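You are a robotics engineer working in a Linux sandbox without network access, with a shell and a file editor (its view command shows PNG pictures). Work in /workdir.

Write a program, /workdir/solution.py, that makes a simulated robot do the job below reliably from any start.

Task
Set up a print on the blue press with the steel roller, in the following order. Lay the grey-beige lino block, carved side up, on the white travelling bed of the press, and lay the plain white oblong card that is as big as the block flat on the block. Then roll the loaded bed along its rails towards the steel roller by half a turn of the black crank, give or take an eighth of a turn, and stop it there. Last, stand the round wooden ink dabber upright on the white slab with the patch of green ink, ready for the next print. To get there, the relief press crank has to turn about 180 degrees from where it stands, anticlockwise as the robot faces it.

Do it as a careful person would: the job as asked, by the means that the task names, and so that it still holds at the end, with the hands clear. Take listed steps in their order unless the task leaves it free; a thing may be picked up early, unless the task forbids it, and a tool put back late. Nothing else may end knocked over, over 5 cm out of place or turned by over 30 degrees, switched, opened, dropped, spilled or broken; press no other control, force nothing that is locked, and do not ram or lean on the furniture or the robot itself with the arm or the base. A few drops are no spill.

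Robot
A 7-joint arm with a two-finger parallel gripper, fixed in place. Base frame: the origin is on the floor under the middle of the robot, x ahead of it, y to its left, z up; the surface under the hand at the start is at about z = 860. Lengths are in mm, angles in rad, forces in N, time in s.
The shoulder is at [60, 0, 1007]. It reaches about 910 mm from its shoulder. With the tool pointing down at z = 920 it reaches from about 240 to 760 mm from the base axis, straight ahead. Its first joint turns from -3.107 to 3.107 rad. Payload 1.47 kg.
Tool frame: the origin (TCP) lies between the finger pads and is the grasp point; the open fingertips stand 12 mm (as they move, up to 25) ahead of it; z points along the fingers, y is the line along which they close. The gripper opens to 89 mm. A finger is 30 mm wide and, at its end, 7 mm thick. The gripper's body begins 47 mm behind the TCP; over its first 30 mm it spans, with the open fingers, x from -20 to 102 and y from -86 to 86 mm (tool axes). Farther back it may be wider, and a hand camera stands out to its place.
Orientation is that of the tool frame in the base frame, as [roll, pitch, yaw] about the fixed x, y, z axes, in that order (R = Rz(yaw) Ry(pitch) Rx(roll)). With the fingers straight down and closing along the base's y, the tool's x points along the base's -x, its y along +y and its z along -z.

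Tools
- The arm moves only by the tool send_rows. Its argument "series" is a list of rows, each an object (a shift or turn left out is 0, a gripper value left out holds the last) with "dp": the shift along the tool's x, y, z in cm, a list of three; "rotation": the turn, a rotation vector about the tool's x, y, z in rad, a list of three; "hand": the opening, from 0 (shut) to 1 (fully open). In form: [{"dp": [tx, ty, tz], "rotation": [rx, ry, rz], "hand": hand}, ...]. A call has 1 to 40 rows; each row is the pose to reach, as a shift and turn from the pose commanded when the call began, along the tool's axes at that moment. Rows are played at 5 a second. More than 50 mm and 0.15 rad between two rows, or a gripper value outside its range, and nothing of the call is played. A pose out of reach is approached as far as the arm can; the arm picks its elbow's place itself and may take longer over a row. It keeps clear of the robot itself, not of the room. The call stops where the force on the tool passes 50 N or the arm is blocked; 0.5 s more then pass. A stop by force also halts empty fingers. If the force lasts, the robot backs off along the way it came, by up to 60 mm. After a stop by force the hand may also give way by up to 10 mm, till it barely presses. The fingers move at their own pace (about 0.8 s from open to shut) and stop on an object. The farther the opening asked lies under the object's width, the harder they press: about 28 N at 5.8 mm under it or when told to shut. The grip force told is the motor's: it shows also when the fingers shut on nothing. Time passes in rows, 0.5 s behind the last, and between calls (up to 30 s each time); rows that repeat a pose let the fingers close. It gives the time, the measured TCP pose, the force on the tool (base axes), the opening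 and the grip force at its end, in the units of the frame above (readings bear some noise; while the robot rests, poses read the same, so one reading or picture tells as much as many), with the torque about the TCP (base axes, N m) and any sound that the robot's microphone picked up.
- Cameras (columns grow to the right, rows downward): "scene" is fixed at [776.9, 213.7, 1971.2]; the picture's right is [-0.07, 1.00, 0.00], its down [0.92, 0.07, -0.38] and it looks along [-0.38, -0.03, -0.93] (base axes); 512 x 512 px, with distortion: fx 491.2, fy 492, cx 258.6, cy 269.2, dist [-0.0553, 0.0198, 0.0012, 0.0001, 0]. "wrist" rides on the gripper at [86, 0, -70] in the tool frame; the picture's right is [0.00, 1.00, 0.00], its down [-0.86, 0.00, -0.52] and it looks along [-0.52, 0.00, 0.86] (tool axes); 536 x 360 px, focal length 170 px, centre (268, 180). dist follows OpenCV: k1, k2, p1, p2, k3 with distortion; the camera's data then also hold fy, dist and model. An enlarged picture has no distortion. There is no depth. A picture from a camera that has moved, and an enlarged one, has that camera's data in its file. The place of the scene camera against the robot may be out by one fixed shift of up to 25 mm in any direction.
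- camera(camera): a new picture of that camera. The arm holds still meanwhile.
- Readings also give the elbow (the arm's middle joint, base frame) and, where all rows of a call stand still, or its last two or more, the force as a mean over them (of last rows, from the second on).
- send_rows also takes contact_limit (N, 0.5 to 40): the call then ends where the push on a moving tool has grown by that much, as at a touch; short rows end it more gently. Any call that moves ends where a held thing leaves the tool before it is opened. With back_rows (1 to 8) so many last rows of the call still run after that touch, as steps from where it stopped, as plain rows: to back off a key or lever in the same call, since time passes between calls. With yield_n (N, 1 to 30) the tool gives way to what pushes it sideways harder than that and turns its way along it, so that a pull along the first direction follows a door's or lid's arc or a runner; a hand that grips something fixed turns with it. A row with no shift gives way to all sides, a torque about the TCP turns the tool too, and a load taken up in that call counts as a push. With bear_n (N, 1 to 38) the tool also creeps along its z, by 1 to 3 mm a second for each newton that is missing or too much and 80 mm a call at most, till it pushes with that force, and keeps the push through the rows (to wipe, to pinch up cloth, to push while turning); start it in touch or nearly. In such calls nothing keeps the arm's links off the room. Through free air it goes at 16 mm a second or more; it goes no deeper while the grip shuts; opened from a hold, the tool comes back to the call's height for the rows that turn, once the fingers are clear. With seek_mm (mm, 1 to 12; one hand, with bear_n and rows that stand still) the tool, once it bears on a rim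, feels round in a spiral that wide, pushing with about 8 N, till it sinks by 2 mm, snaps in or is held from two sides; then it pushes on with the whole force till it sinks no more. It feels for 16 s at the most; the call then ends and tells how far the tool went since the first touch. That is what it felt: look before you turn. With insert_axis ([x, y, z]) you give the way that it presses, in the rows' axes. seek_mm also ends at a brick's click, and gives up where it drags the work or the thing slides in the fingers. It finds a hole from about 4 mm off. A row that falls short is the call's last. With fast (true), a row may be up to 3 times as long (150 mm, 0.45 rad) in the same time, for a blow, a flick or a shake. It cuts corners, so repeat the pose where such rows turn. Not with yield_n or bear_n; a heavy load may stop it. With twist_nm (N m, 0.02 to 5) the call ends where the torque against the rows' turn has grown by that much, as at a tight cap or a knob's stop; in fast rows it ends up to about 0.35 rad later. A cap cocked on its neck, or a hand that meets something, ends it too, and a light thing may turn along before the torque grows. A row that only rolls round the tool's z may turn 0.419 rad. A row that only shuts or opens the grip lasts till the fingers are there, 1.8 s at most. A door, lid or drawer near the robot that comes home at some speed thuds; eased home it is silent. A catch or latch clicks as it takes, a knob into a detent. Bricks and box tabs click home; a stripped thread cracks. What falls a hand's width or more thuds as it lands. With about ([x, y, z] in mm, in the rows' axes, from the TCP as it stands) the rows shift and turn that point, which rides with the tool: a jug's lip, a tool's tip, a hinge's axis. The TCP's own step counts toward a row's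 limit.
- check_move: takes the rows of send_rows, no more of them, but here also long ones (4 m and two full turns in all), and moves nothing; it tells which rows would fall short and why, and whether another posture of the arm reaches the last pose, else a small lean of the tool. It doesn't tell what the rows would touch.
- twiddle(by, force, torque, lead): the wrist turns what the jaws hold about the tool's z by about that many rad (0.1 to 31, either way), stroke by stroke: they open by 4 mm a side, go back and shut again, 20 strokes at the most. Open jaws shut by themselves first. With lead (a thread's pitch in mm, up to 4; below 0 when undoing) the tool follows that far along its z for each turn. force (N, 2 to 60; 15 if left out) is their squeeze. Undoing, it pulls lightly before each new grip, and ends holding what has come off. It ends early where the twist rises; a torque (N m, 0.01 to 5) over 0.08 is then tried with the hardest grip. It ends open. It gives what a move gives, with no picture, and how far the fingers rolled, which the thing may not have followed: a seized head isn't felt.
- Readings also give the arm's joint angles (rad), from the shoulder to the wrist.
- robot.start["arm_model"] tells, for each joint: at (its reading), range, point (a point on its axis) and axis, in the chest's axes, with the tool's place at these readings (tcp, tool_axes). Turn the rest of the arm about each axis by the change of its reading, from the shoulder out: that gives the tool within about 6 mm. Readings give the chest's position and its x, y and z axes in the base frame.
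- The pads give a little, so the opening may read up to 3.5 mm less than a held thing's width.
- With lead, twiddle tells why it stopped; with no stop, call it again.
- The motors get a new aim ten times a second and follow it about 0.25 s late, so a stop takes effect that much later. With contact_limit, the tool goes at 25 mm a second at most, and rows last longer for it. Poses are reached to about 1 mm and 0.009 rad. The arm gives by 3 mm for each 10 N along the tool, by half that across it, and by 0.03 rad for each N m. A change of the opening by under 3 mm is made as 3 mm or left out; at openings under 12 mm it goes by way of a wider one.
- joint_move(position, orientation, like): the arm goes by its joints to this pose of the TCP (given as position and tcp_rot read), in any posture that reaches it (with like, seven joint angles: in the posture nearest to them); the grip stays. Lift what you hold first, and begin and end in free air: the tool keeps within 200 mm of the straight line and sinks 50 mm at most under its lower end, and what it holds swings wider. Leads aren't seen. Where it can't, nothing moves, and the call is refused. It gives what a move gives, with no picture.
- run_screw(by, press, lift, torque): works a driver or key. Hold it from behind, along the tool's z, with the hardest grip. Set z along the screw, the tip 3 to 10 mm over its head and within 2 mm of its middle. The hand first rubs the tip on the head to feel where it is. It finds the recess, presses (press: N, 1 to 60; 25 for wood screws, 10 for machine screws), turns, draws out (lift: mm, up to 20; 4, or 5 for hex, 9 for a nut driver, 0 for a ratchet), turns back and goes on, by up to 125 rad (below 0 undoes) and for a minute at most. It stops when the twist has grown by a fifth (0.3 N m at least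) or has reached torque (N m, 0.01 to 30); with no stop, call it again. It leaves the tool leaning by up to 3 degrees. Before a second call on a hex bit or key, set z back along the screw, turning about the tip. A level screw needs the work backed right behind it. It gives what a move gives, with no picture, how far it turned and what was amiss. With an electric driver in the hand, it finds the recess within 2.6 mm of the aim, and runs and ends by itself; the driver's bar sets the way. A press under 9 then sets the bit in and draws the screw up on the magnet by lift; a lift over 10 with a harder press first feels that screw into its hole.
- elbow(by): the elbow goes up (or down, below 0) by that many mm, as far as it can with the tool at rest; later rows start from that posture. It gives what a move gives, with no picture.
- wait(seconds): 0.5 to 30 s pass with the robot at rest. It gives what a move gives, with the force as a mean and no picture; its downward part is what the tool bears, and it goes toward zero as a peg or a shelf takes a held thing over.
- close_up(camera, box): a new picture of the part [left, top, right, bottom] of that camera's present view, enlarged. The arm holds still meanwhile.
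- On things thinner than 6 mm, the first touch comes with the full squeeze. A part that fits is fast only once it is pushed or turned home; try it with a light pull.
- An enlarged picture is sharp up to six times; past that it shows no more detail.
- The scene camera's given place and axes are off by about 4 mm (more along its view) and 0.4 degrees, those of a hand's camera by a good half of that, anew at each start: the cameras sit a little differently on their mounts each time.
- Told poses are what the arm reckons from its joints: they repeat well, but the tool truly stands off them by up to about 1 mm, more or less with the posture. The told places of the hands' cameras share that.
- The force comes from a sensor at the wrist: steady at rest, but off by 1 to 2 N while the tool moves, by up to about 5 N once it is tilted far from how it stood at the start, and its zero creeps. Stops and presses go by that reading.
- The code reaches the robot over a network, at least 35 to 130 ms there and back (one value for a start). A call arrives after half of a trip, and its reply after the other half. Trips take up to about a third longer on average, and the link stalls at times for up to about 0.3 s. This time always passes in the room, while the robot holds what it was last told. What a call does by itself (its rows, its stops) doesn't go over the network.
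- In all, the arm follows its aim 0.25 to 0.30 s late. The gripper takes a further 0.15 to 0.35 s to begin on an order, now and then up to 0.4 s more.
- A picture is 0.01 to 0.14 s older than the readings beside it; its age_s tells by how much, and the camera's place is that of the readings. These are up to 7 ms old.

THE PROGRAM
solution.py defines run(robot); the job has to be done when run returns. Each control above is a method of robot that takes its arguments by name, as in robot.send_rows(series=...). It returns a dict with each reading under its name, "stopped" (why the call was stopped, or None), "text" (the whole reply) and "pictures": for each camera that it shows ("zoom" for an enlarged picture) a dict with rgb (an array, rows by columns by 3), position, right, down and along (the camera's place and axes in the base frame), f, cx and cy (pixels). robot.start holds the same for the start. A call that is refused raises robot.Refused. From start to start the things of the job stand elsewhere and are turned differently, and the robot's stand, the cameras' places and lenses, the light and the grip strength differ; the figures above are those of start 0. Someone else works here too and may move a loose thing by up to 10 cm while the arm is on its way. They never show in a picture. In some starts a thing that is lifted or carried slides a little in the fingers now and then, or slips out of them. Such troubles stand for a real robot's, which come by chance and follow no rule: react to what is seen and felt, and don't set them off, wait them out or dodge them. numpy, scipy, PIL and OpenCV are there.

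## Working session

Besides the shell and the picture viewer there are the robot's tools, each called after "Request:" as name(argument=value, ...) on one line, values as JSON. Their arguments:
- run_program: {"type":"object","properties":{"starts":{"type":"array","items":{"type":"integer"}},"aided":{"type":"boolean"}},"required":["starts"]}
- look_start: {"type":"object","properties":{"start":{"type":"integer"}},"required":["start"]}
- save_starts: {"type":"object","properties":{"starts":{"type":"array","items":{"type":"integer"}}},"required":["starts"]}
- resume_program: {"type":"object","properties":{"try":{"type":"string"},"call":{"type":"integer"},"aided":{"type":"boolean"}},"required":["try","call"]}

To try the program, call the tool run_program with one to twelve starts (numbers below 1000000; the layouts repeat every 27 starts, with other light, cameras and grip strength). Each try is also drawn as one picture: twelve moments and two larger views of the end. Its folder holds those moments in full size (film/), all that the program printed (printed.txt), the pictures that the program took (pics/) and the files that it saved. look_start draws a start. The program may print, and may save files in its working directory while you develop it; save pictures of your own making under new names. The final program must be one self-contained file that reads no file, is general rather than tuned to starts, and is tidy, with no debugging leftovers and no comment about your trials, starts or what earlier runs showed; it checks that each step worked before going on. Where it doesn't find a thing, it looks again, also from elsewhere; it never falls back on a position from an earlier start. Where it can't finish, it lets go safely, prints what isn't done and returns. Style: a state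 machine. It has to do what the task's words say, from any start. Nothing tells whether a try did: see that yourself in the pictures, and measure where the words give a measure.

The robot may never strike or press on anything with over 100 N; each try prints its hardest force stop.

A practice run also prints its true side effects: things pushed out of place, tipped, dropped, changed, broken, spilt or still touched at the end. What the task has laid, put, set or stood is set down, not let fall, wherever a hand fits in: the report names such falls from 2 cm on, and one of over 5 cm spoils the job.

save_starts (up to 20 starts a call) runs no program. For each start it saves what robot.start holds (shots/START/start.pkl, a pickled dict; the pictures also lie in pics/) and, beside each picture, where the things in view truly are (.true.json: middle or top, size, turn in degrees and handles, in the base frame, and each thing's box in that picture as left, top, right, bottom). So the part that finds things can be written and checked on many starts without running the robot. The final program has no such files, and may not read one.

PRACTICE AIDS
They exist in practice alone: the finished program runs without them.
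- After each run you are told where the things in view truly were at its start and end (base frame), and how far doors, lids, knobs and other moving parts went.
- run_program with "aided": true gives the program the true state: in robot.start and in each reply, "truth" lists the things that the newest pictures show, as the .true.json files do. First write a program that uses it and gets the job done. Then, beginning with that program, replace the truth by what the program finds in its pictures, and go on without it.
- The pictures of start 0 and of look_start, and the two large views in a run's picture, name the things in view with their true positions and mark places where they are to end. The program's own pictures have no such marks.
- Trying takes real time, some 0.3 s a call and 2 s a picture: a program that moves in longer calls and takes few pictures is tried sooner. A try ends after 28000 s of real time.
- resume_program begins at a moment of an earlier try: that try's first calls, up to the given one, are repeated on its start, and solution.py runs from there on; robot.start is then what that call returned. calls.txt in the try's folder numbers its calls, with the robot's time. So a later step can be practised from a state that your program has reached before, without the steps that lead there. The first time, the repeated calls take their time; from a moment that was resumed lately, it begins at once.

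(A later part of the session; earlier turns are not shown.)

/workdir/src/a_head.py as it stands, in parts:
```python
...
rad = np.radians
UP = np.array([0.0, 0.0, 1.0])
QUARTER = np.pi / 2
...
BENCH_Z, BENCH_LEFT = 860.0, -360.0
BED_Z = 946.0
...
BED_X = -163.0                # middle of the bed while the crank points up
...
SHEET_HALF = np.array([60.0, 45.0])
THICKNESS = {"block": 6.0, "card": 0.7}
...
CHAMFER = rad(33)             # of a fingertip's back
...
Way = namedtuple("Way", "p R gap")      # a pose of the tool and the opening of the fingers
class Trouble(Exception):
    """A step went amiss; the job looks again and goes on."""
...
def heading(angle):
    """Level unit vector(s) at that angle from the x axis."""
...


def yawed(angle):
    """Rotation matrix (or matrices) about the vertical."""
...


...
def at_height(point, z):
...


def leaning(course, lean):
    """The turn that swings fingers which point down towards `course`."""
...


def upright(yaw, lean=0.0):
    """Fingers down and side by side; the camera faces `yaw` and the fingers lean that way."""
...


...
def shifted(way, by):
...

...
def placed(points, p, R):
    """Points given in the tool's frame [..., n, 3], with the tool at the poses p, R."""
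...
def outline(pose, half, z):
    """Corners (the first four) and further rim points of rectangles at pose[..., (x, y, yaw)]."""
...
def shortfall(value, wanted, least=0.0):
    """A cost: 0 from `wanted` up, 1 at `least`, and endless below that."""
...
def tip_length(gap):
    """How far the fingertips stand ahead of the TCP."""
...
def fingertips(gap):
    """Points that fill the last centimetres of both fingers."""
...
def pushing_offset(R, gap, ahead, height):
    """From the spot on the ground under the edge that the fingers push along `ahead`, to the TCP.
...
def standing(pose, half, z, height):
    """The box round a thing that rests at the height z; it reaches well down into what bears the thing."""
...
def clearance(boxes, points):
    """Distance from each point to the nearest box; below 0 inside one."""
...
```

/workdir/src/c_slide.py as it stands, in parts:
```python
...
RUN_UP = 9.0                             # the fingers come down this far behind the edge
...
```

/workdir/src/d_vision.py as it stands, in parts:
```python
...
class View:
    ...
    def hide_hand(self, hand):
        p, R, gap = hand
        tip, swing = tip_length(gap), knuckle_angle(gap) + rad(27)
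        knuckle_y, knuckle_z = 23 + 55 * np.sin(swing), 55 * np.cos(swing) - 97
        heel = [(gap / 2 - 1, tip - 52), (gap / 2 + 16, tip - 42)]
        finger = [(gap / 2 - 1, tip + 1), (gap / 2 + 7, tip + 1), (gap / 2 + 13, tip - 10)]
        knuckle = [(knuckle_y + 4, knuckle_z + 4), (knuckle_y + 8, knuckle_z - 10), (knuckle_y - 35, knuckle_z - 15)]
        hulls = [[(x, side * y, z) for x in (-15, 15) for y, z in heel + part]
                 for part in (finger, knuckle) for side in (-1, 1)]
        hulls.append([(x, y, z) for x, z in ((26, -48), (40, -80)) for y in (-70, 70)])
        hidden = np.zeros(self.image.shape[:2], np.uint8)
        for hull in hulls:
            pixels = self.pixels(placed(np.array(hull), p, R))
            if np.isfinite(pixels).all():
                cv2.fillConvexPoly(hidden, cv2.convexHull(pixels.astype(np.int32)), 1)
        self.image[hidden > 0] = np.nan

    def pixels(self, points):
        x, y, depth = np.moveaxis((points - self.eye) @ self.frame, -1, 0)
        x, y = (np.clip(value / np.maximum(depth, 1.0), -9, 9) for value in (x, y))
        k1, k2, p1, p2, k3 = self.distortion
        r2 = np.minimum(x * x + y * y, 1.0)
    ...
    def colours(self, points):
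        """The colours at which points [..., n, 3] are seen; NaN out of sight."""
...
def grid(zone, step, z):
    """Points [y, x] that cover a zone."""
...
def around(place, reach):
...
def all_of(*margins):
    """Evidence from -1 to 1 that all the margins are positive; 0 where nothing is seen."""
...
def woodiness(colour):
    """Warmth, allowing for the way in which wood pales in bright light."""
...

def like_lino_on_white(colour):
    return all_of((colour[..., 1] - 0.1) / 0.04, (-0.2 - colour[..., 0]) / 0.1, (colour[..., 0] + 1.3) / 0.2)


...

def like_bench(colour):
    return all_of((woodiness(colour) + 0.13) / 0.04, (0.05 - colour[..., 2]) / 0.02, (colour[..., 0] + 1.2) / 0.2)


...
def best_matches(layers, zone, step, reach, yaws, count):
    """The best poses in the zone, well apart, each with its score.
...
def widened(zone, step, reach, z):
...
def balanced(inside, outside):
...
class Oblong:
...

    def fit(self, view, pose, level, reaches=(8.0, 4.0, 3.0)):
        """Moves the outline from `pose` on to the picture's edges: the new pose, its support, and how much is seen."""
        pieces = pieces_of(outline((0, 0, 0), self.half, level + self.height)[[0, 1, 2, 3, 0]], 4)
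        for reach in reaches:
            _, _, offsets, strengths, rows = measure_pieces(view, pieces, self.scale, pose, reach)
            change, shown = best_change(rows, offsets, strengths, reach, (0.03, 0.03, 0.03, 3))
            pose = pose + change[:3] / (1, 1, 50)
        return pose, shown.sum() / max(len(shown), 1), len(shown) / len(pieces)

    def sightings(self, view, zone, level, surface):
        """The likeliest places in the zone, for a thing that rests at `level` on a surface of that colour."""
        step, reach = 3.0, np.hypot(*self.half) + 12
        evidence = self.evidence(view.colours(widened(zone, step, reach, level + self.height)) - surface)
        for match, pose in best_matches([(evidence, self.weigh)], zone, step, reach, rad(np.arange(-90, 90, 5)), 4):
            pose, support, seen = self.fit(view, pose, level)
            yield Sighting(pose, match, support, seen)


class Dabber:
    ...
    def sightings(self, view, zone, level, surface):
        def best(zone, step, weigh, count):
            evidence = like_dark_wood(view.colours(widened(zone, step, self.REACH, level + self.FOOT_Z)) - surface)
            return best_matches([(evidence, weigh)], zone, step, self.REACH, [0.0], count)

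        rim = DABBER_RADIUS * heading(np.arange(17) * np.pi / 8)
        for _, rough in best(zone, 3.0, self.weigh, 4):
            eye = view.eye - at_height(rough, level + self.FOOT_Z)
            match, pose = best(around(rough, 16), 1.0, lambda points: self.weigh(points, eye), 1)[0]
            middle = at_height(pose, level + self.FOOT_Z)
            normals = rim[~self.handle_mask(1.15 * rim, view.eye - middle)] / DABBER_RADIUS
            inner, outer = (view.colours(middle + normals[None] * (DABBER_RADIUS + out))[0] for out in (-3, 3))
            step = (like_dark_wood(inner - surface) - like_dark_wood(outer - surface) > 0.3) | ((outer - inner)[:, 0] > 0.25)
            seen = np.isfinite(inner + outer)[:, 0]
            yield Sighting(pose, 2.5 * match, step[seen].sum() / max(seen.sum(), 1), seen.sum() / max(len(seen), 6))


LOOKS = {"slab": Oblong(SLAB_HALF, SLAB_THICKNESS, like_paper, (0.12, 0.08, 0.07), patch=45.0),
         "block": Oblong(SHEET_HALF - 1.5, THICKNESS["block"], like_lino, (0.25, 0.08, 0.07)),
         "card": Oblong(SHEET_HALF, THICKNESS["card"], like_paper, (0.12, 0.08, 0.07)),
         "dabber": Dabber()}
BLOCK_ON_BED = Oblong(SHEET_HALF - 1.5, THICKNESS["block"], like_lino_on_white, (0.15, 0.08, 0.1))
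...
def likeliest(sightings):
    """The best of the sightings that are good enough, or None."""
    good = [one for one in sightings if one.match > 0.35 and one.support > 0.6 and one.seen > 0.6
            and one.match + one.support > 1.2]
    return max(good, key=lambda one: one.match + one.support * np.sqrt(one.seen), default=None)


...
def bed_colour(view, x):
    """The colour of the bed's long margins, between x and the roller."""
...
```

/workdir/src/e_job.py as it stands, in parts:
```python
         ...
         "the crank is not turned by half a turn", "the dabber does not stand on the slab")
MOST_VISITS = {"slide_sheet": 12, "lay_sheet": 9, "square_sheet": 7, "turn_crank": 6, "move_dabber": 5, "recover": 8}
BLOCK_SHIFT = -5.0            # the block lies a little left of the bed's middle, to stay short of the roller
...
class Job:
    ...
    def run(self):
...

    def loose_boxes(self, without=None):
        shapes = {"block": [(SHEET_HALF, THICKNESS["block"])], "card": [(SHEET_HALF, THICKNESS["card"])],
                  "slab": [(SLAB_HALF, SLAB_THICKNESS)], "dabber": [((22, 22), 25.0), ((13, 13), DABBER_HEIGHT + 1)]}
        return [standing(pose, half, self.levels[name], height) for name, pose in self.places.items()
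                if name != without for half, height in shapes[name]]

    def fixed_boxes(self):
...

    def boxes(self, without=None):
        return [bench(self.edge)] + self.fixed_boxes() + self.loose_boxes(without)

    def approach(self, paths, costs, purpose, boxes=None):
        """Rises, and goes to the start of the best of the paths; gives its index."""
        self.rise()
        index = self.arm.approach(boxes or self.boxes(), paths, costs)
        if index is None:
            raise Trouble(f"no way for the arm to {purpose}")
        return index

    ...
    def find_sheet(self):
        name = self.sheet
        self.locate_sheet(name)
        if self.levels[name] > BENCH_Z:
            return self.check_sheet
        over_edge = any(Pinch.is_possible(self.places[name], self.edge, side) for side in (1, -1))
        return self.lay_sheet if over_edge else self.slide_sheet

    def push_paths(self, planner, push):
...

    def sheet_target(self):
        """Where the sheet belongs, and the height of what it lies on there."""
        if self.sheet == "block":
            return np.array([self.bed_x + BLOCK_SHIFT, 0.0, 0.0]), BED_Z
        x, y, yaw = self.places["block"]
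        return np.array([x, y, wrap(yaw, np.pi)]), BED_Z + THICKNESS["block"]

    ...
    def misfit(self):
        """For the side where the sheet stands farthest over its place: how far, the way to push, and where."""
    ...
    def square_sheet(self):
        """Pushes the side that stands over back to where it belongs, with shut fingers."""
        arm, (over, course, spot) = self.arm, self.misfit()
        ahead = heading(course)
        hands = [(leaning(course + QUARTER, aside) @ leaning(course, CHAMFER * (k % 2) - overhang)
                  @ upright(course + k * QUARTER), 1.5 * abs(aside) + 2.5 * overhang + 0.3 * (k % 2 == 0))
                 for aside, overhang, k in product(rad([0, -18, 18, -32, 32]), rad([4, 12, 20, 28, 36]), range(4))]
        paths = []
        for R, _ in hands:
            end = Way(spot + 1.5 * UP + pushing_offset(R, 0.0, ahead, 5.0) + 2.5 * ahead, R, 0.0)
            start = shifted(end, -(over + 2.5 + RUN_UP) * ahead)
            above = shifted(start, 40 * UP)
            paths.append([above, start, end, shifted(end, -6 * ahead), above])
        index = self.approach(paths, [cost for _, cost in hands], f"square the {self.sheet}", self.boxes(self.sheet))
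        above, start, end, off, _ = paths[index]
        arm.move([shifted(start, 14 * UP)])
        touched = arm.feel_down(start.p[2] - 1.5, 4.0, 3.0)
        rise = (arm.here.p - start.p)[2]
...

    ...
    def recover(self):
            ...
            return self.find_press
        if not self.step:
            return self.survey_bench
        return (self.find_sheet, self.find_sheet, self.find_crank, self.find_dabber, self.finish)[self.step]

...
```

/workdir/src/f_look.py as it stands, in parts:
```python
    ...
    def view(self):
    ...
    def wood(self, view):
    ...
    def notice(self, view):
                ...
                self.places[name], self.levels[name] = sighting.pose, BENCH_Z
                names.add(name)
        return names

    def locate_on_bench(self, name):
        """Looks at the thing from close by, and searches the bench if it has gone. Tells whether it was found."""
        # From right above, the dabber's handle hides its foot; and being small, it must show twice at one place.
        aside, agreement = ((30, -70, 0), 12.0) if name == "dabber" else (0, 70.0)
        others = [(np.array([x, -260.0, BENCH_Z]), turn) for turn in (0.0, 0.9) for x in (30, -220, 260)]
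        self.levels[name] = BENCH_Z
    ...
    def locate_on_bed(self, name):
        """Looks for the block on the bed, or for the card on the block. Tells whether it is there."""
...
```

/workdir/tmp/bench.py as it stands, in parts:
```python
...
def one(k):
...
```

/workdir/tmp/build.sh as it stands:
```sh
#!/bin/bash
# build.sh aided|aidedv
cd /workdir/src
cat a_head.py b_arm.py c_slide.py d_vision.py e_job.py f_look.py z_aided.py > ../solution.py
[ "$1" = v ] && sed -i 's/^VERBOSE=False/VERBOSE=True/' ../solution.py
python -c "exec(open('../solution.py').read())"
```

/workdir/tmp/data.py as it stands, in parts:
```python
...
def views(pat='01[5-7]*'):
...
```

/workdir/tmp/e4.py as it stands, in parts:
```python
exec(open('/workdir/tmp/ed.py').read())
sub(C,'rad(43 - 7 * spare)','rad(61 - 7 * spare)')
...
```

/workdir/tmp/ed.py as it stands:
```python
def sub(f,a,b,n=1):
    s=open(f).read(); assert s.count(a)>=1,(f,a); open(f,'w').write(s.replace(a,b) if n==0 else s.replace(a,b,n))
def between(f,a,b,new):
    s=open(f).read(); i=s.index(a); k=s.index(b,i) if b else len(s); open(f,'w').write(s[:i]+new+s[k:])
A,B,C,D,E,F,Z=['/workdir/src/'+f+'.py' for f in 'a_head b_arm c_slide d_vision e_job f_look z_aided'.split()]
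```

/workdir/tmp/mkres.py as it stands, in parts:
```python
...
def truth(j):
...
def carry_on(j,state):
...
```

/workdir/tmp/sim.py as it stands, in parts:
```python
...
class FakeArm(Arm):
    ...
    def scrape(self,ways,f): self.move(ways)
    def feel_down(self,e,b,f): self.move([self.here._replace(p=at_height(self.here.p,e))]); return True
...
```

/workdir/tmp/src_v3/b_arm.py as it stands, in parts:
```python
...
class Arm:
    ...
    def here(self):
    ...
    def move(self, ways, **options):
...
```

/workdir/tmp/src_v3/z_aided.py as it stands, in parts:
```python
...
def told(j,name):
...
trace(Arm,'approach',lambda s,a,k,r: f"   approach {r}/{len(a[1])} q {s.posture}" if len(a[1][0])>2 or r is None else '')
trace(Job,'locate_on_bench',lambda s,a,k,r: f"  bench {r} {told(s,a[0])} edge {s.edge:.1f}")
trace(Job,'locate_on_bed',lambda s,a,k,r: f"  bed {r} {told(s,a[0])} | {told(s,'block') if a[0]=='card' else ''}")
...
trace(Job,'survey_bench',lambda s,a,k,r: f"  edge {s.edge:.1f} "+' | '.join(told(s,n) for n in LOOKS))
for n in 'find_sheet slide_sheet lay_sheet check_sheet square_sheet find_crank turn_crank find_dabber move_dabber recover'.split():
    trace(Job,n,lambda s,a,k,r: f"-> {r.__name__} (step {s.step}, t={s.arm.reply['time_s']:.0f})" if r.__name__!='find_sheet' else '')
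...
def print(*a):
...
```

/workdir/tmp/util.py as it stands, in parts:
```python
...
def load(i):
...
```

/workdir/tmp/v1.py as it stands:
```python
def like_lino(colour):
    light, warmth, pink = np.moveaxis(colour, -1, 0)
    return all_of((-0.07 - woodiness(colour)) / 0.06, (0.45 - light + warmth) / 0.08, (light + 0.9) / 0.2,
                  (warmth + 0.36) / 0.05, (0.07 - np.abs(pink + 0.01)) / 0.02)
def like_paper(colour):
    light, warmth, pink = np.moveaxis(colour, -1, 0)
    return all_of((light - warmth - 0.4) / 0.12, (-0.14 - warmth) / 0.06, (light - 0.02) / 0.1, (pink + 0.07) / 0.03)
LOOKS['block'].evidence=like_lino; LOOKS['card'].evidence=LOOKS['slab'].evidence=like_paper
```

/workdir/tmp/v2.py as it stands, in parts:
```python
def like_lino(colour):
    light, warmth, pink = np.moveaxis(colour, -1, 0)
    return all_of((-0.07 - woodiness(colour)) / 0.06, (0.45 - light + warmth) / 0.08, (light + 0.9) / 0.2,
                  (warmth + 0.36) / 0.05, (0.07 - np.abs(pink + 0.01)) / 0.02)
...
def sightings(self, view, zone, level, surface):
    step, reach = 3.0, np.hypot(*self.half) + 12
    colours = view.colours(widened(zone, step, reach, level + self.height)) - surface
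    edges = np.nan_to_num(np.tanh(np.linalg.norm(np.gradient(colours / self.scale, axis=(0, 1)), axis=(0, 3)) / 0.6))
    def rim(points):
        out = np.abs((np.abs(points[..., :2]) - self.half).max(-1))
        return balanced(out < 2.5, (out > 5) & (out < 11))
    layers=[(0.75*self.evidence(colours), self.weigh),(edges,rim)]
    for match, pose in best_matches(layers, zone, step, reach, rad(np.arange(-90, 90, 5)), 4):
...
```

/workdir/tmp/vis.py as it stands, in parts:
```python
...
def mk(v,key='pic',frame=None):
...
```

```bash
cd /workdir/tmp; sed 's/(-0.07 - woodiness(colour)) \/ 0.06, (0.45 - light + warmth) \/ 0.08/(-0.055 - woodiness(colour)) \/ 0.06, (0.41 - light + warmth) \/ 0.05/' v2.py > v3.py; sed 's/0.75\*self.evidence/self.evidence/' v3.py > v4.py; python bench.py block,card,slab v3.py;  STRESS=1 python bench.py block v3.py; python bench.py block v4.py;  STRESS=1 python bench.py block v4.py
```

```text
block visible 327 ok 305 run-view misses 0 wrong 0 match q [0.47 0.49 0.58 0.73] support q [0.62 0.63 0.7  0.94] err [1.1 2.1 2.8]
   13 none True [  19. -205.] d 5 m 0.49 s 0.12 seen 1.00
   4002 none True [   6. -314.] d 9 m 0.39 s 0.38 seen 1.00
   4025 none True [  65. -296.] d 4 m 0.36 s 0.56 seen 1.00
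card visible 478 ok 478 run-view misses 0 wrong 0 match q [0.79 0.83 0.87 0.99] support q [1. 1. 1. 1.] err [1.  2.1 3.3]
slab visible 308 ok 307 run-view misses 0 wrong 2 match q [0.51 0.74 0.79 0.91] support q [0.88 0.94 1.   1.  ] err [1.2 2.6 4.3]
   4079 none True [ 347. -320.] d 4 m 0.39 s 0.69 seen 1.00
   020_start1112:19 wrong False [-129. -311.] d 482 m 0.36 s 0.88 seen 1.00
   030_start2003:15 wrong False [-130. -310.] d 482 m 0.36 s 0.88 seen 1.00
block visible 327 ok 291 run-view misses 1 wrong 0 match q [0.35 0.41 0.55 0.72] support q [0.62 0.62 0.69 0.94] err [1.1 2.2 2.9]
   13 none True [  19. -206.] d 5 m 0.46 s 0.19 seen 1.00
   4025 none True [  65. -296.] d 4 m 0.35 s 0.56 seen 1.00
   4062 none True [  42. -295.] d 2 m 0.40 s 0.75 seen 1.00
   4153 none True [  11. -295.] d 5 m 0.34 s 0.81 seen 1.00
   023_start1127:6 none True [  56. -334.] d 33 m 0.29 s 0.25 seen 1.00
block visible 327 ok 305 run-view misses 1 wrong 0 match q [0.58 0.6  0.71 0.9 ] support q [0.62 0.62 0.69 0.94] err [1.1 2.1 2.8]
   4002 none True [   6. -314.] d 9 m 0.48 s 0.38 seen 1.00
   4025 none True [  65. -296.] d 4 m 0.43 s 0.56 seen 1.00
   035_start3031:6 none True [  24. -360.] d 21 m 0.35 s 0.44 seen 1.00
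block visible 327 ok 294 run-view misses 2 wrong 0 match q [0.41 0.5  0.67 0.88] support q [0.62 0.62 0.69 0.94] err [1.1 2.2 2.9]
   4025 none True [  65. -296.] d 4 m 0.42 s 0.56 seen 1.00
   4153 none True [  11. -295.] d 5 m 0.37 s 0.81 seen 1.00
   023_start1127:6 none True [  56. -334.] d 33 m 0.37 s 0.25 seen 1.00
   035_start3031:10 none True [  22. -360.] d 20 m 0.37 s 0.38 seen 1.00
```

```bash
cd /workdir; python - <<'E'
exec(open('tmp/ed.py').read())
between(D,"def like_lino(colour):","def like_lino_on_white",'''def like_lino(colour):
    light, warmth, pink = np.moveaxis(colour, -1, 0)
    return all_of((-0.055 - woodiness(colour)) / 0.06, (0.41 - light + warmth) / 0.05, (light + 0.9) / 0.2,
                  (warmth + 0.36) / 0.05, (0.07 - np.abs(pink + 0.01)) / 0.02)


''')
between(D,"def like_paper(colour):","def like_bench",'''def like_paper(colour):
    light, warmth, pink = np.moveaxis(colour, -1, 0)
    return all_of((light - warmth - 0.4) / 0.12, (-0.14 - warmth) / 0.06, (light - 0.02) / 0.1, (pink + 0.07) / 0.03)


''')
sub(D,'''    def fit(self, view, pose, level, reaches''','''    def weigh_rim(self, points):
        off = np.abs((np.abs(points[..., :2]) - self.half).max(-1))
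        return balanced(off < 2.5, (off > 5) & (off < 11))

    def fit(self, view, pose, level, reaches''')
sub(D,'''        evidence = self.evidence(view.colours(widened(zone, step, reach, level + self.height)) - surface)
        for match, pose in best_matches([(evidence, self.weigh)], zone, step, reach, rad(np.arange(-90, 90, 5)), 4):
''','''        colours = view.colours(widened(zone, step, reach, level + self.height)) - surface
        change = np.linalg.norm(np.gradient(colours / self.scale, axis=(0, 1)), axis=(0, 3))
        layers = [(0.75 * self.evidence(colours), self.weigh), (all_of(change / 0.6), self.weigh_rim)]
        for match, pose in best_matches(layers, zone, step, reach, rad(np.arange(-90, 90, 5)), 4):
''')
sub(D,"one.match > 0.35 and","one.match > 0.42 and"); sub(D,"one.match + one.support > 1.2]","one.match + one.support > 1.25]"); sub(D,"2.5 * match","2.9 * match")
E
cd tmp; python bench.py block,card,slab,dabber; cat > t9.py <<'E'
from vis import *
M=[]
for v in views('0[23]*'):
    if v['calls'][:2]==['close_view','locate_on_bed'] and v['step']==0 and len(v['error'])==6:
        W=mk(v); white=bed_colour(W,BED_X-112); S=list(BLOCK_ON_BED.sightings(W,around((BED_X,0),105),BED_Z,white)); s=likeliest(S)
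        if s: M.append(s[1:])
        else: print(v['id'],[(s.pose.round(),np.round(s[1:],2)) for s in S[:1]])
print(np.quantile(M,[0,.05,.5],0))
E
python t9.py; grep -B1 -A3 "square_sheet (" ../runs/035_start3032/log.txt | grep approach
```

```text
block visible 327 ok 304 run-view misses 0 wrong 0 match q [0.47 0.49 0.58 0.73] support q [0.62 0.69 0.75 0.94] err [1.1 2.1 2.8]
   13 none True [  19. -205.] d 5 m 0.49 s 0.12 seen 1.00
   4002 none True [   6. -314.] d 9 m 0.39 s 0.38 seen 1.00
   4025 none True [  65. -296.] d 4 m 0.36 s 0.56 seen 1.00
card visible 478 ok 478 run-view misses 0 wrong 0 match q [0.79 0.83 0.87 0.99] support q [1. 1. 1. 1.] err [1.  2.1 3.3]
slab visible 308 ok 307 run-view misses 0 wrong 0 match q [0.51 0.74 0.79 0.91] support q [0.88 0.94 1.   1.  ] err [1.2 2.6 4.3]
   4079 none True [ 347. -320.] d 4 m 0.39 s 0.69 seen 1.00
dabber visible 334 ok 322 run-view misses 6 wrong 23 match q [0.46 0.54 0.63 0.85] support q [0.64 0.67 0.73 0.93] err [1.7 4.2 6.9]
   20 none True [-334. -146.] d 7 m 0.45 s 0.79 seen 1.00
   020_start1112:9 wrong False [-296. -150.] d 14 m 0.48 s 1.00 seen 0.71
   020_start1126:7 wrong True [-295. -176.] d 8 m 0.62 s 0.87 seen 1.00
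   022_start1108:6 none True [-336. -212.] d 4 m 0.77 s 0.60 seen 1.00
   022_start1108:7 wrong False [-316. -215.] d 16 m 0.58 s 0.73 seen 1.00
   022_start1111:7 none True [-229. -153.] d 6 m 0.56 s 0.67 seen 1.00
   022_start1111:25 wrong False [430. -99.] d -1 m 0.57 s 0.73 seen 0.73
   022_start1119:19 wrong False [-110. -214.] d 10 m 0.53 s 0.80 seen 0.71
   022_start1119:25 wrong False [ -99. -208.] d 15 m 0.68 s 0.79 seen 1.00
   022_start1120:23 wrong False [-294. -289.] d 14 m 0.66 s 0.73 seen 1.00
[[0.8  0.88 1.  ]
 [0.87 1.   1.  ]
 [0.93 1.   1.  ]]
   approach 1/100 q [ 0.3  0.3  0.2  1.7  0.1  0.6 -1.9]
   approach 1/100 q [ 0.3  0.3  0.2  1.7  0.1  0.6 -1.9]
   approach 1/100 q [ 0.5  0.3  0.1  1.7  0.2  0.6 -1.9]
   approach 1/100 q [ 0.5  0.3  0.1  1.7  0.1  0.6 -1.9]
   approach 1/100 q [ 0.5  0.3  0.1  1.7  0.1  0.6 -1.9]
   approach 1/100 q [ 0.5  0.3  0.1  1.7  0.1  0.6 -1.9]
```

```bash
cd /workdir; python - <<'E'
import pickle
V=pickle.load(open('runs/035_start3032/views.pkl','rb'))
print([i for i,v in enumerate(V) if v['calls'][0]=='close_view'])
import subprocess
ix=[i for i,v in enumerate(V) if v['calls'][0]=='close_view'][1:]
subprocess.run(f"python tmp/vm.py tmp/a.png 4 0.55 035_start3032:{','.join(map(str,ix))}",shell=True)
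E
grep -n "" runs/035_start3032/calls.txt | awk '$2>228 && $2<262' | tr '\n' ';'
```

```text
[13, 27, 29, 31, 33, 35, 37, 39]
142:142 229.8 s send_rows;143:143 229.8 s camera;144:144 229.9 s close_up;145:145 233.4 s send_rows;146:146 236.2 s joint_move;147:147 236.3 s check_move;148:148 238.5 s send_rows;149:149 239.7 s send_rows;150:150 242.4 s send_rows;151:151 250.0 s send_rows;152:152 252.2 s send_rows;153:153 255.0 s send_rows;154:154 257.7 s joint_move;155:155 257.8 s check_move;156:156 259.5 s send_rows;157:157 259.6 s camera;158:158 259.6 s close_up;
```

View /workdir/tmp/a.png

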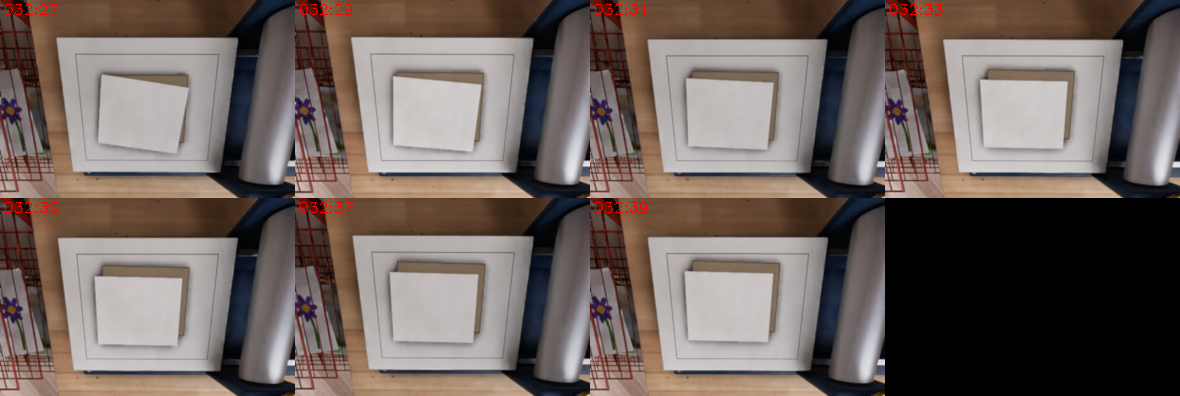

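```bash
cd /workdir; cat > tmp/t9.py <<'E'
from off import *
course=QUARTER; ahead=heading(course)
for k in (0,1):
  for ov in (4,12,20,28,36):
    R=leaning(course, CHAMFER*(k%2)-rad(ov))@upright(course+k*QUARTER)
    P=fingertips(0.)@R.T+pushing_offset(R,0.,ahead,5.0)+1.5*UP
    print(k,ov,[round(float((P[(P[:,2]>h-.5)&(P[:,2]<h+.5)]@ahead).max(initial=-99)),1) for h in (2,3,4,5,6,7,8,10,12)])
E
cd tmp; python t9.py; cd ..; grep -h -A1 "square_sheet (" runs/0[23]*/log.txt | grep approach | cut -d' ' -f5 | sort | uniq -c; grep -h -B2 -A4 "square_sheet (" runs/0{22,23,30}*/log.txt | grep -E "approach|bed True" | cut -c1-130 | head -60
```

```text
0 4 [-0.1, -0.0, 0.0, 0.1, 0.2, 0.2, 0.3, 0.5, 0.6]
0 12 [-0.6, -0.4, -0.2, 0.0, 0.2, 0.4, 0.6, 1.0, 1.5]
0 20 [-1.2, -0.9, -0.5, -0.2, 0.2, 0.5, 0.9, 1.5, 2.2]
0 28 [-1.6, -1.2, -0.7, -0.2, 0.2, 0.7, 1.2, 2.6, 3.5]
0 36 [-2.9, -2.4, -1.8, -1.2, 0.0, 0.6, 1.2, 2.9, 4.1]
1 4 [-7.0, -5.2, -3.5, -1.7, 0.0, 1.7, -2.6, 2.0, 2.3]
1 12 [-9.3, -7.5, -3.7, -1.9, -0.0, 0.3, 0.6, -4.6, 1.5]
1 20 [-8.5, -4.6, -0.7, -0.2, 0.2, -1.9, 0.7, 1.6, 2.5]
1 28 [-3.8, -1.8, -1.2, -0.6, 0.0, 0.6, 1.2, 2.4, 3.7]
1 36 [-3.0, -2.3, -1.5, -0.8, -0.0, 0.8, 1.5, 3.0, 3.8]
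     12 1/100
      1 10/100
     13 10/60
      1 12/60
      1 20/60
      2 29/60
      2 5/60
      2 6/60
  bed True card [-170.4   -0.1   -1.1] z952 err [ 0.  -0.9 -0.3] z952 t0 | block [-174.1    0.7    0.9] z946 err [ 0.6 -1.5  0.7] 
   approach 12/60 q [ 0.5  0.6  0.1  1.2 -0.   1.  -1.8]
  bed True card [-175.4   -0.4   -0.1] z952 err [-0.  -0.4 -0.3] z952 t0 | block [-175.6    2.2    0.9] z946 err [0.5 0.  0.7] z94
  bed True card [-161.    14.7   -2.5] z952 err [ 1.2 -0.5  0.3] z952 t0 | block [-166.7    0.3   -0.5] z946 err [ 0.4 -0.8  1.3] 
   approach 10/60 q [-0.1  0.5 -0.   1.3  0.1  1.  -0.2]
  bed True card [-161.     9.6   -1.7] z952 err [ 1.1 -1.5  0.1] z952 t0 | block [-166.7   -2.7   -1.7] z946 err [ 0.4 -1.8  0.1] 
   approach 10/60 q [-0.1  0.5 -0.   1.4  0.1  0.9 -0.2]
  bed True card [-161.1    6.7   -1.7] z952 err [ 1.1 -1.5  0.1] z952 t0 | block [-166.7   -4.2   -0.7] z946 err [ 0.4 -0.3  1.1] 
   approach 10/60 q [-0.1  0.5 -0.   1.4  0.1  0.9 -0.2]
  bed True card [-161.1    4.7   -1.7] z952 err [ 1.  -1.4  0.2] z952 t0 | block [-166.7   -7.2   -1.7] z946 err [ 0.4 -1.3  0.2] 
   approach 10/60 q [-0.1  0.5 -0.   1.4  0.1  0.9 -0.2]
  bed True card [-161.4    2.3   -1.9] z952 err [ 1.7 -0.8 -0. ] z952 t0 | block [-166.7  -10.2   -1.9] z946 err [ 1.4 -1.3 -0. ] 
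   approach 10/60 q [-0.1  0.5 -0.   1.4  0.1  0.9 -0.2]
  bed True card [-161.7  -11.8   -2.1] z952 err [ 1.4 -1.  -0.2] z952 t0 | block [-166.7  -11.7   -2.1] z946 err [ 1.4 -1.8 -0.2] 
  bed True card [-183.6   16.5    1. ] z952 err [-0.8  0.1  0.2] z952 t0 | block [-173.5    1.1    0. ] z946 err [ 0.1 -0.6  0.2] 
   approach 10/60 q [ 0.6  0.9  0.1  0.6  0.   1.2 -0.1]
  bed True card [-184.    13.4    0.4] z952 err [ 0.1 -0.3  0.5] z952 t0 | block [-173.5   -0.4    0.4] z946 err [ 0.1 -0.6 -0.5] 
   approach 10/60 q [ 0.6  0.9  0.   0.8  0.   1.2 -0.1]
  bed True card [-183.9   -1.9    0.6] z952 err [-0.4 -0.7 -0.3] z952 t0 | block [-173.5   -1.9    0.6] z946 err [ 0.1 -0.7 -0.3] 
   approach 5/60 q [ 0.9  1.   0.   0.5 -0.4  1.7  0.1]
  bed True card [-184.7   -1.9    1. ] z952 err [-0.5 -0.   0.1] z952 t0 | block [-170.5   -1.9    1. ] z946 err [ 0.3 -0.7  0.1] 
   approach 5/60 q [ 0.9  1.   0.2  0.5 -0.5  1.7  0.1]
  bed True card [-182.7   -1.3    1.2] z952 err [-0.6 -0.1  0.3] z952 t0 | block [-167.5   -0.4    0.2] z946 err [ 0.5  0.8 -0.7] 
   approach 29/60 q [ 0.5  0.6  0.6  1.3 -0.8  1.2  0.5]
  bed True card [-165.5   -1.2    0. ] z952 err [-0.4  0.   0.2] z952 t0 | block [-166.    -0.4    0. ] z946 err [-0.9  0.8 -0.8] 
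  bed True card [-166.5   24.    -2.6] z952 err [-0.5 -0.2  0.4] z952 t0 | block [-167.     3.6   -0.6] z946 err [-0.3 -0.1  0.4] 
   approach 10/60 q [ 0.6  0.6  0.1  1.1 -0.   1.  -0.1]
  bed True card [-166.3   13.3   -1. ] z952 err [-0.4  0.3 -0. ] z952 t0 | block [-167.     0.6   -1. ] z946 err [-0.3 -0.3 -0. ] 
   approach 10/60 q [ 0.6  0.6  0.1  1.2  0.   1.  -0.1]
  bed True card [-166.8   -0.4   -1. ] z952 err [-0.1  0.1 -0.1] z952 t0 | block [-167.    -0.9   -1. ] z946 err [-0.3 -0.4 -0.1] 
  bed True card [-172.4   -0.2   -2.5] z952 err [ 1.  -0.1 -0.5] z952 t0 | block [-166.3   -0.5   -2.5] z946 err [ 1.5 -1.8 -1.5] 
   approach 29/60 q [ 0.4  0.6  0.6  1.2 -0.8  1.2  0.4]
  bed True card [-164.2   -0.1   -2.6] z952 err [ 0.8 -0.   0.3] z952 t0 | block [-164.8    1.    -0.6] z946 err [ 0.2 -0.3  0.3] 
  bed True card [-140.3    9.5   -3.3] z952 err [ 0.6 -0.8 -0.4] z952 t0 | block [-169.7    1.6   -1.3] z946 err [-0.4 -0.2 -1.4] 
   approach 20/60 q [ 0.7  0.5 -0.   1.3 -0.4  1.  -1.4]
  bed True card [-170.2    5.8    2.2] z952 err [ 0.4 -0.3  0.1] z952 t0 | block [-169.7    1.6    0.2] z946 err [ 0.3 -0.9  0.1] 
   approach 10/60 q [ 0.8  0.8  0.   0.9 -0.   1.1 -0. ]
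  bed True card [-170.7    0.7    0.5] z952 err [ 0.7 -0.4  0.4] z952 t0 | block [-169.7    1.6   -0.5] z946 err [ 1.  -0.2 -0.6] 
```

```bash
cd /workdir; cat > tmp/p2.py <<'E'
def go(j):
    arm=j.arm; j.levels['block']=BED_Z; j.step=1
    j.locate_on_bed('card')
    for k,ov in TESTS:
        over,course,spot=j.misfit(); ahead=heading(course)
        R=leaning(course,-rad(ov))@upright(course+k*QUARTER)
        end = Way(spot + 1.5 * UP + pushing_offset(R, 0.0, ahead, 5.0) + 2.5 * ahead, R, 0.0)
        start = shifted(end, -(over + 2.5 + RUN_UP) * ahead); above=shifted(start,40*UP)
        try: j.approach([[above,start,end,above]],[0],'x',j.boxes('card'))
        except Trouble: print('no way',); continue
        arm.move([shifted(start, 14 * UP)]); arm.feel_down(start.p[2] - 1.5, 4.0, 3.0); rise=(arm.here.p-start.p)[2]; level=(1.5+rise)*UP
        print(f'k {k} ov {ov} over {over:.1f} course {np.degrees(course):.0f}')
        arm.move([shifted(start,level)])
        for t in (.6,.8,1):
            arm.move([Way(start.p+level+t*(end.p-start.p),R,0.)],step=0.9); truth(j)
        arm.move([shifted(end,level-6*ahead),above],step=10.)
        j.locate_on_bed('card'); truth(j)
TESTS=[(0,4),(0,4),(0,4)]
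E
python tmp/mkres.py 035_start3032 tmp/p2.py 28
```

```text
(no output)
```

Request:
resume_program(try="035_start3032", call=144, aided=true)

```text
start 3032: the program ran to its end; ended at 238 s after 7 calls; force stops 0; side effects: none; picture: runs/044_start3032/film.png
truly, at the start (base frame, mm): lino block middle [652.0, 54.0, 863.0], turned -16.0 degrees; relief press bed top top [684.0, 405.0, 946.0], turned -45.0 degrees; printing card middle [502.0, 177.0, 860.0], turned -44.0 degrees; relief press crank middle [793.0, 284.0, 984.0], turned to 0.0 degrees (shut 0.0, open 667.0); ink dabber middle [374.0, 241.0, 907.0], turned -81.0 degrees; ink slab middle [850.0, -75.0, 864.0], turned 82.0 degrees
truly, at the end (base frame, mm): lino block middle [682.0, 408.0, 949.0], turned -45.0 degrees; relief press bed top top [684.0, 405.0, 946.0], turned -45.0 degrees; printing card middle [673.0, 406.0, 953.0], turned -53.0 degrees; relief press crank middle [793.0, 284.0, 984.0], turned to 0.0 degrees (shut 0.0, open 667.0); ink dabber middle [374.0, 241.0, 907.0], turned -81.0 degrees; ink slab middle [850.0, -75.0, 864.0], turned 82.0 degrees; relief press bed middle [684.0, 405.0, 940.0], slid to 0.0 (shut 0.0, open 326.0); ink pot middle [782.0, 486.0, 1447.0], turned -27.0 degrees; ink pot middle [732.0, 534.0, 1447.0], turned -31.0 degrees; lino drawer middle [622.0, 273.0, 711.0], slid to 0.0 (shut 0.0, open 416.0); ink pot middle [831.0, 435.0, 1447.0], turned -56.0 degrees
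truly, parts that move: relief press crank turns from 0 (shut) to 667 (open) degrees: 0 at the start, 0 to 0 on the way, 0 at the end; relief press bed slides from 0 (shut) to 326 (open) mm: 0 at the start, 0 to 0 on the way, 0 at the end; lino drawer slides from 0 (shut) to 416 (open) mm: 0 at the start, 0 to 0 on the way, 0 at the end; tenth drying rack leaf turns from 0 (shut) to 40 (open) degrees: -0 at the start, -0 to -0 on the way, -0 at the end; ninth drying rack leaf turns from 0 (shut) to 40 (open) degrees: -0 at the start, -0 to -0 on the way, -0 at the end; eighth drying rack leaf turns from 0 (shut) to 40 (open) degrees: -0 at the start, -0 to -0 on the way, -0 at the end; card drawer slides from 0 (shut) to 416 (open) mm: 0 at the start, 0 to 0 on the way, 0 at the end; flower press screw turns from 0 (shut) to 1440 (open) degrees: 0 at the start, 0 to 0 on the way, 0 at the end
no way
no way
no way
```

```bash
cd /workdir; sed -i 's/^TESTS=.*/TESTS=[(0,-10),(2,-10),(0,-20),(2,-20),(2,4)]/' tmp/p2.py; python tmp/mkres.py 035_start3032 tmp/p2.py 28; cat runs/044_start3032/log.txt
```

```text
  bed True card [-170.9   -7.1   -7.7] z952 err [-0.8 -0.4  0.3] z952 t0 | block [-166.6    1.3   -0.7] z946 err [-1.5  0.2 -0.7] z946 t0
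   approach None/1 q [ 0.4  0.1  0.1  1.5  0.1  1.4 -0.3]
no way
   approach None/1 q [ 0.4  0.1  0.1  1.5  0.1  1.4 -0.3]
no way
   approach None/1 q [ 0.4  0.1  0.1  1.5  0.1  1.4 -0.3]
no way
```

Request:
resume_program(try="035_start3032", call=144, aided=true)

```text
start 3032: the program ran to its end; ended at 266 s after 32 calls; force stops 0; side effects: none; picture: runs/045_start3032/film.png
truly, at the start (base frame, mm): lino block middle [652.0, 54.0, 863.0], turned -16.0 degrees; relief press bed top top [684.0, 405.0, 946.0], turned -45.0 degrees; printing card middle [502.0, 177.0, 860.0], turned -44.0 degrees; relief press crank middle [793.0, 284.0, 984.0], turned to 0.0 degrees (shut 0.0, open 667.0); ink dabber middle [374.0, 241.0, 907.0], turned -81.0 degrees; ink slab middle [850.0, -75.0, 864.0], turned 82.0 degrees
truly, at the end (base frame, mm): lino block middle [682.0, 409.0, 949.0], turned -45.0 degrees; relief press bed top top [684.0, 405.0, 946.0], turned -45.0 degrees; printing card middle [682.0, 416.0, 953.0], turned -47.0 degrees; relief press crank middle [793.0, 284.0, 984.0], turned to 0.0 degrees (shut 0.0, open 667.0); ink dabber middle [374.0, 241.0, 907.0], turned -81.0 degrees; ink slab middle [850.0, -75.0, 864.0], turned 82.0 degrees; relief press bed middle [684.0, 405.0, 940.0], slid to 0.0 (shut 0.0, open 326.0); ink pot middle [782.0, 486.0, 1447.0], turned -27.0 degrees; ink pot middle [732.0, 534.0, 1447.0], turned -31.0 degrees; lino drawer middle [622.0, 273.0, 711.0], slid to 0.0 (shut 0.0, open 416.0); ink pot middle [831.0, 435.0, 1447.0], turned -56.0 degrees
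truly, parts that move: relief press crank turns from 0 (shut) to 667 (open) degrees: 0 at the start, 0 to 0 on the way, 0 at the end; relief press bed slides from 0 (shut) to 326 (open) mm: 0 at the start, 0 to 0 on the way, 0 at the end; lino drawer slides from 0 (shut) to 416 (open) mm: 0 at the start, 0 to 0 on the way, 0 at the end; tenth drying rack leaf turns from 0 (shut) to 40 (open) degrees: -0 at the start, -0 to -0 on the way, -0 at the end; ninth drying rack leaf turns from 0 (shut) to 40 (open) degrees: -0 at the start, -0 to -0 on the way, -0 at the end
k 0 ov -10 over 15.0 course 89
T block [-165.1    1.1   -0. ] z[946.0, 952.0] t0 | card [-170.1   -1.    -5. ] z[952.0, 953.0] t0
T block [-165.1    1.1   -0. ] z[946.0, 952.0] t0 | card [-170.8    2.5   -3. ] z[952.0, 953.0] t0
T block [-165.8    1.8   -0. ] z[946.0, 952.0] t0 | card [-170.8    6.7   -2. ] z[952.0, 953.0] t0
T block [-165.8    1.8   -0. ] z[946.0, 952.0] t0 | card [-170.8    6.7   -2. ] z[952.0, 953.0] t0
no way
no way
no way
no way
```

```bash
cd /workdir; python - <<'E'
import json
for t in json.load(open('shots/0/pics/000_scene.true.json'))['things']:
    if t['name'] in('lino block','printing card','ink dabber','ink slab'): print(t)
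import cv2
im=cv2.imread('runs/045_start3032/film/'+sorted(__import__('os').listdir('runs/045_start3032/film'))[7]); print(im.shape)
E
ls runs/045_start3032/film runs/045_start3032/pics; python tmp/vm.py tmp/a.png 2 1.4 045_start3032:3,7
```

```text
{'name': 'lino block', 'centre': [487.0, 217.0, 863.0], 'size': [120.0, 90.0, 6.0], 'yaw': 33.0, 'tilt': 0, 'foot_top_z': [860.0, 866.0], 'box': [246, 305, 305, 368]}
{'name': 'printing card', 'centre': [325.0, 283.0, 860.0], 'size': [120.0, 90.0, 1.0], 'yaw': -44.0, 'tilt': 0, 'foot_top_z': [860.0, 861.0], 'box': [276, 245, 337, 301]}
{'name': 'ink dabber', 'centre': [414.0, 393.0, 907.0], 'size': [46.0, 46.0, 95.0], 'yaw': -84.0, 'tilt': 0, 'foot_top_z': [860.0, 955.0], 'box': [343, 294, 365, 320]}
{'name': 'ink slab', 'centre': [682.0, -55.0, 864.0], 'size': [130.0, 120.0, 8.0], 'yaw': 156.0, 'tilt': 0, 'foot_top_z': [860.0, 868.0], 'box': [104, 374, 184, 455]}
(400, 640, 3)
runs/045_start3032/film:
00_230s.png
01_242s.png
02_242s.png
03_251s.png
04_251s.png
05_253s.png
06_253s.png
07_255s.png
08_255s.png
09_263s.png
10_263s.png
11_266s.png

runs/045_start3032/pics:
175_zoom.json
175_zoom.png
180_wrist.json
180_wrist.png
181_zoom.json
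181_zoom.png
191_scene.json
191_scene.png
192_wrist.json
192_wrist.png
194_scene.json
194_scene.png
195_wrist.json
195_wrist.png
197_scene.json
197_scene.png
198_wrist.json
198_wrist.png
204_wrist.json
204_wrist.png
205_zoom.json
205_zoom.png
206_scene.json
206_scene.png
207_wrist.json
207_wrist.png
```

View /workdir/tmp/a.png

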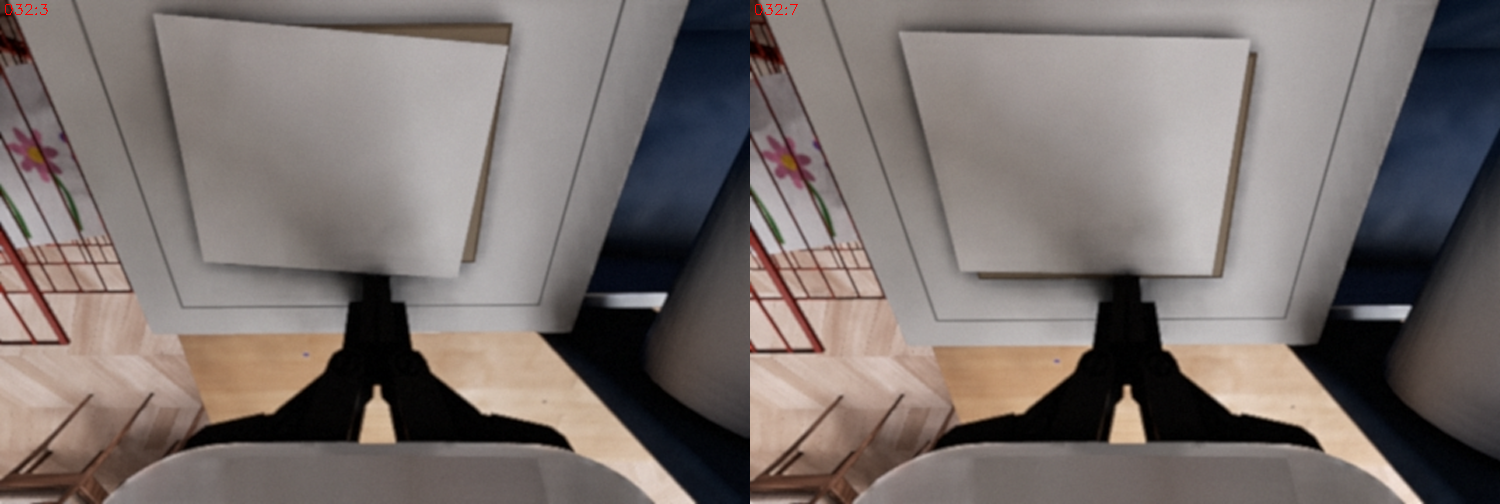

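```bash
cd /workdir; cp -r src tmp/src_v4; python - <<'E'
exec(open('tmp/ed.py').read())
# squaring
between(E,"        hands = [(leaning(course + QUARTER, aside)","        paths = []\n        for R, _ in hands:\n            end",'''        # A finger that hangs over the card's edge pinches it on to the block, so one that leans back is preferred.
        hands = [(leaning(course + QUARTER, aside) @ leaning(course, CHAMFER * (k % 2) - overhang)
                  @ upright(course + k * QUARTER), 1.5 * abs(aside) + 4 * abs(overhang + rad(10)))
                 for aside, overhang, k in product(rad([0, -18, 18, -32, 32]), rad(np.arange(-30, 41, 10)), range(4))
                 if k % 2 == 0 or overhang > rad(15)]
''')
sub(E,"5.0) + 2.5 * ahead, R, 0.0)","5.0) + ahead, R, 0.0)"); sub(E,"-(over + 2.5 + RUN_UP) * ahead","-(over + 1 + RUN_UP) * ahead")
sub(E,'''        if not self.step:
            return self.survey_bench''','''        if not self.visits[0, "find_sheet"]:
            return self.survey_bench''')
# hiding
sub(D,'''        hidden = np.zeros(self.image.shape[:2], np.uint8)
        for hull in hulls:
            pixels = self.pixels(placed(np.array(hull), p, R))
            if np.isfinite(pixels).all():
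                cv2.fillConvexPoly(hidden, cv2.convexHull(pixels.astype(np.int32)), 1)
        self.image[hidden > 0] = np.nan
''','''        for hull in hulls:
            self.hide(placed(np.array(hull), p, R))

    def hide(self, corners):
        """Leaves out what a convex body with those corners hides."""
        pixels, hidden = self.pixels(corners), np.zeros(self.image.shape[:2], np.uint8)
        if np.isfinite(pixels).all():
            cv2.fillConvexPoly(hidden, cv2.convexHull(pixels.astype(np.int32)), 1)
        self.image[hidden > 0] = np.nan
''')
sub(F,'''                names.add(name)
        return names
''','''                names.add(name)
        if "block" in names and "card" not in names and self.block_is_on_card(margin=25.0):
            block = self.places["block"]
            view.hide(outline(block, SHEET_HALF + 2, BENCH_Z + THICKNESS["block"]))
            self.places["card"] = max(LOOKS["card"].sightings(view, around(block, 150), BENCH_Z, self.wood(view)),
                                      key=lambda one: one.match).pose
        return names
''')
sub(E,'''    def approach(self, paths, costs, purpose''','''    def block_is_on_card(self, margin):
        """Whether the block lies over the card, if that were wider all round by the margin."""
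        return "card" in self.places and clearance(
            self.loose_boxes("block", "dabber", "slab"), outline(self.places["block"], SHEET_HALF, BENCH_Z - 25)
        ).min() < margin

    def approach(self, paths, costs, purpose''')
sub(E,"def loose_boxes(self, without=None):","def loose_boxes(self, *without):"); sub(E,"if name != without for half","if name not in without for half")
sub(E,"def boxes(self, without=None):","def boxes(self, *without):"); sub(E,"self.loose_boxes(without)","self.loose_boxes(*without)")
sub(E,'''            return self.check_sheet
        over_edge''','''            return self.check_sheet
        if name == "block" and self.block_is_on_card(margin=-2.5):
            return self.part_sheets
        over_edge''')
sub(E,'''    def sheet_target(self):''','''    def part_sheets(self):
        """Gets the block off the card: the fingers spread, one bearing on the card and one against the block."""
        arm, block, card = self.arm, self.places["block"], self.places["card"]
        others, paths, costs = self.fixed_boxes() + self.loose_boxes("block", "card"), [], []
        gaps = np.linspace(0.0, 72.0, 19)
        for side, offset, share, facing in product(range(4), np.arange(-0.8, 0.9, 0.2), (0.0, 0.5, 1.0), (1, -1)):
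            course = block[2] + side * QUARTER
            out = heading(course)
            spot = (at_height(block, BENCH_Z + THICKNESS["card"]) + (SHEET_HALF[side % 2] + 20) * out
                    + offset * SHEET_HALF[1 - side % 2] * heading(course + QUARTER))
            ends = np.array([block - (1 - share) * gaps[-1] * out, card + share * gaps[-1] * out])
            hold = -clearance([standing(card, SHEET_HALF, BENCH_Z, 1.0)], spot - 25 * UP)
            inset = min(spot[1] + share * gaps[-1] * out[1], *ends[:, 1], *(ends[:, 0] - BENCH_LEFT + self.edge))
            ways = []
            for gap in gaps:
                R = leaning(course, -2.5 / (gap + 12)) @ upright(course - facing * QUARTER)
                ways.append(Way(spot + share * gap * out - R @ (0, -facing * (gap / 2 + 6), tip_length(gap)), R, gap))
            paths.append([shifted(ways[0], 40 * UP), *ways, shifted(ways[-1], 40 * UP)])
            costs.append(shortfall(hold, 12.0, 1.0) + shortfall(inset - self.edge, 50.0, 15.0) + abs(offset) + share
                         + shortfall(clearance(others, outline(ends, SHEET_HALF, BENCH_Z - 25)).min(), 20.0, -3.0)
                         + (block - card) @ out / 30)
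        above, *stroke, away = paths[self.approach(paths, costs, "part block and card", self.boxes("block", "card"))]
        arm.move([shifted(stroke[0], 12 * UP)])
        free_force = arm.reply["ft_force"][2]
        if not arm.feel_down(stroke[0].p[2], 5.0, 3.0) or arm.here.p[2] > stroke[0].p[2] + 3.5:
            raise Trouble("the fingers didn't come down on the card")
        arm.scrape(stroke, free_force + 5)
        arm.move([away])
        return self.find_sheet

    def sheet_target(self):''')
sub(E,'"turn_crank": 6,','"part_sheets": 5, "turn_crank": 6,')
sub(Z,"find_sheet slide_sheet","find_sheet part_sheets slide_sheet")
sub(Z,'''{told(s,a[0])} edge {s.edge:.1f}")''','''{told(s,a[0])} edge {s.edge:.1f}"+(' | '+told(s,'card') if a[0]=='block' and r and s.block_is_on_card(25) else ''))''')
E
cat > tmp/t9.py <<'E'
from off import *
course=0.3
for facing in (1,-1):
    R=leaning(course,-0.2)@upright(course-facing*QUARTER)
    print(facing,R@(0,-facing*6,25),R@(0,facing*6,25),heading(course))
E
cd tmp; python t9.py
```

```text
1 [  0.9   0.3 -25.7] [-10.4  -3.2 -23.3] [1.  0.3 0. ]
-1 [  0.9   0.3 -25.7] [-10.4  -3.2 -23.3] [1.  0.3 0. ]
```

```bash
cd /workdir; python - <<'E'
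exec(open('tmp/ed.py').read())
between(E,'''        return "card" in self.places and clearance(''',"    def approach(self, paths",'''        block = self.places["block"]
        under = placed(grid((-60, 61, -45, 46), 5.0, -25.0), at_height(block, BENCH_Z), yawed(block[2]))
        return clearance(self.loose_boxes("block", "dabber", "slab"), under).min() < margin

''')
E
cat > tmp/p3.py <<'E'
def go(j):
    j.visits[0,'find_sheet']+=1; j.places.pop('block',None)
    carry_on(j,j.find_sheet)
E
python tmp/mkres.py 031_start2051 tmp/p3.py 16; for r in 2030 2034 2026 2036 2028; do t=$(grep -m1 "survey_bench (step" runs/031_start$r/log.txt | sed 's/.*t=//; s/)//'); echo $r $t $(awk -v t=$t '$2<t+0.6 && $3=="s"{l=$0} END{print l}' runs/031_start$r/calls.txt); done
```

```text
2030 141 81 140.8 s send_rows
2034 122 76 122.0 s send_rows
2026 106 65 106.1 s send_rows
2036 120 73 119.6 s send_rows
2028 136 77 136.2 s send_rows
```

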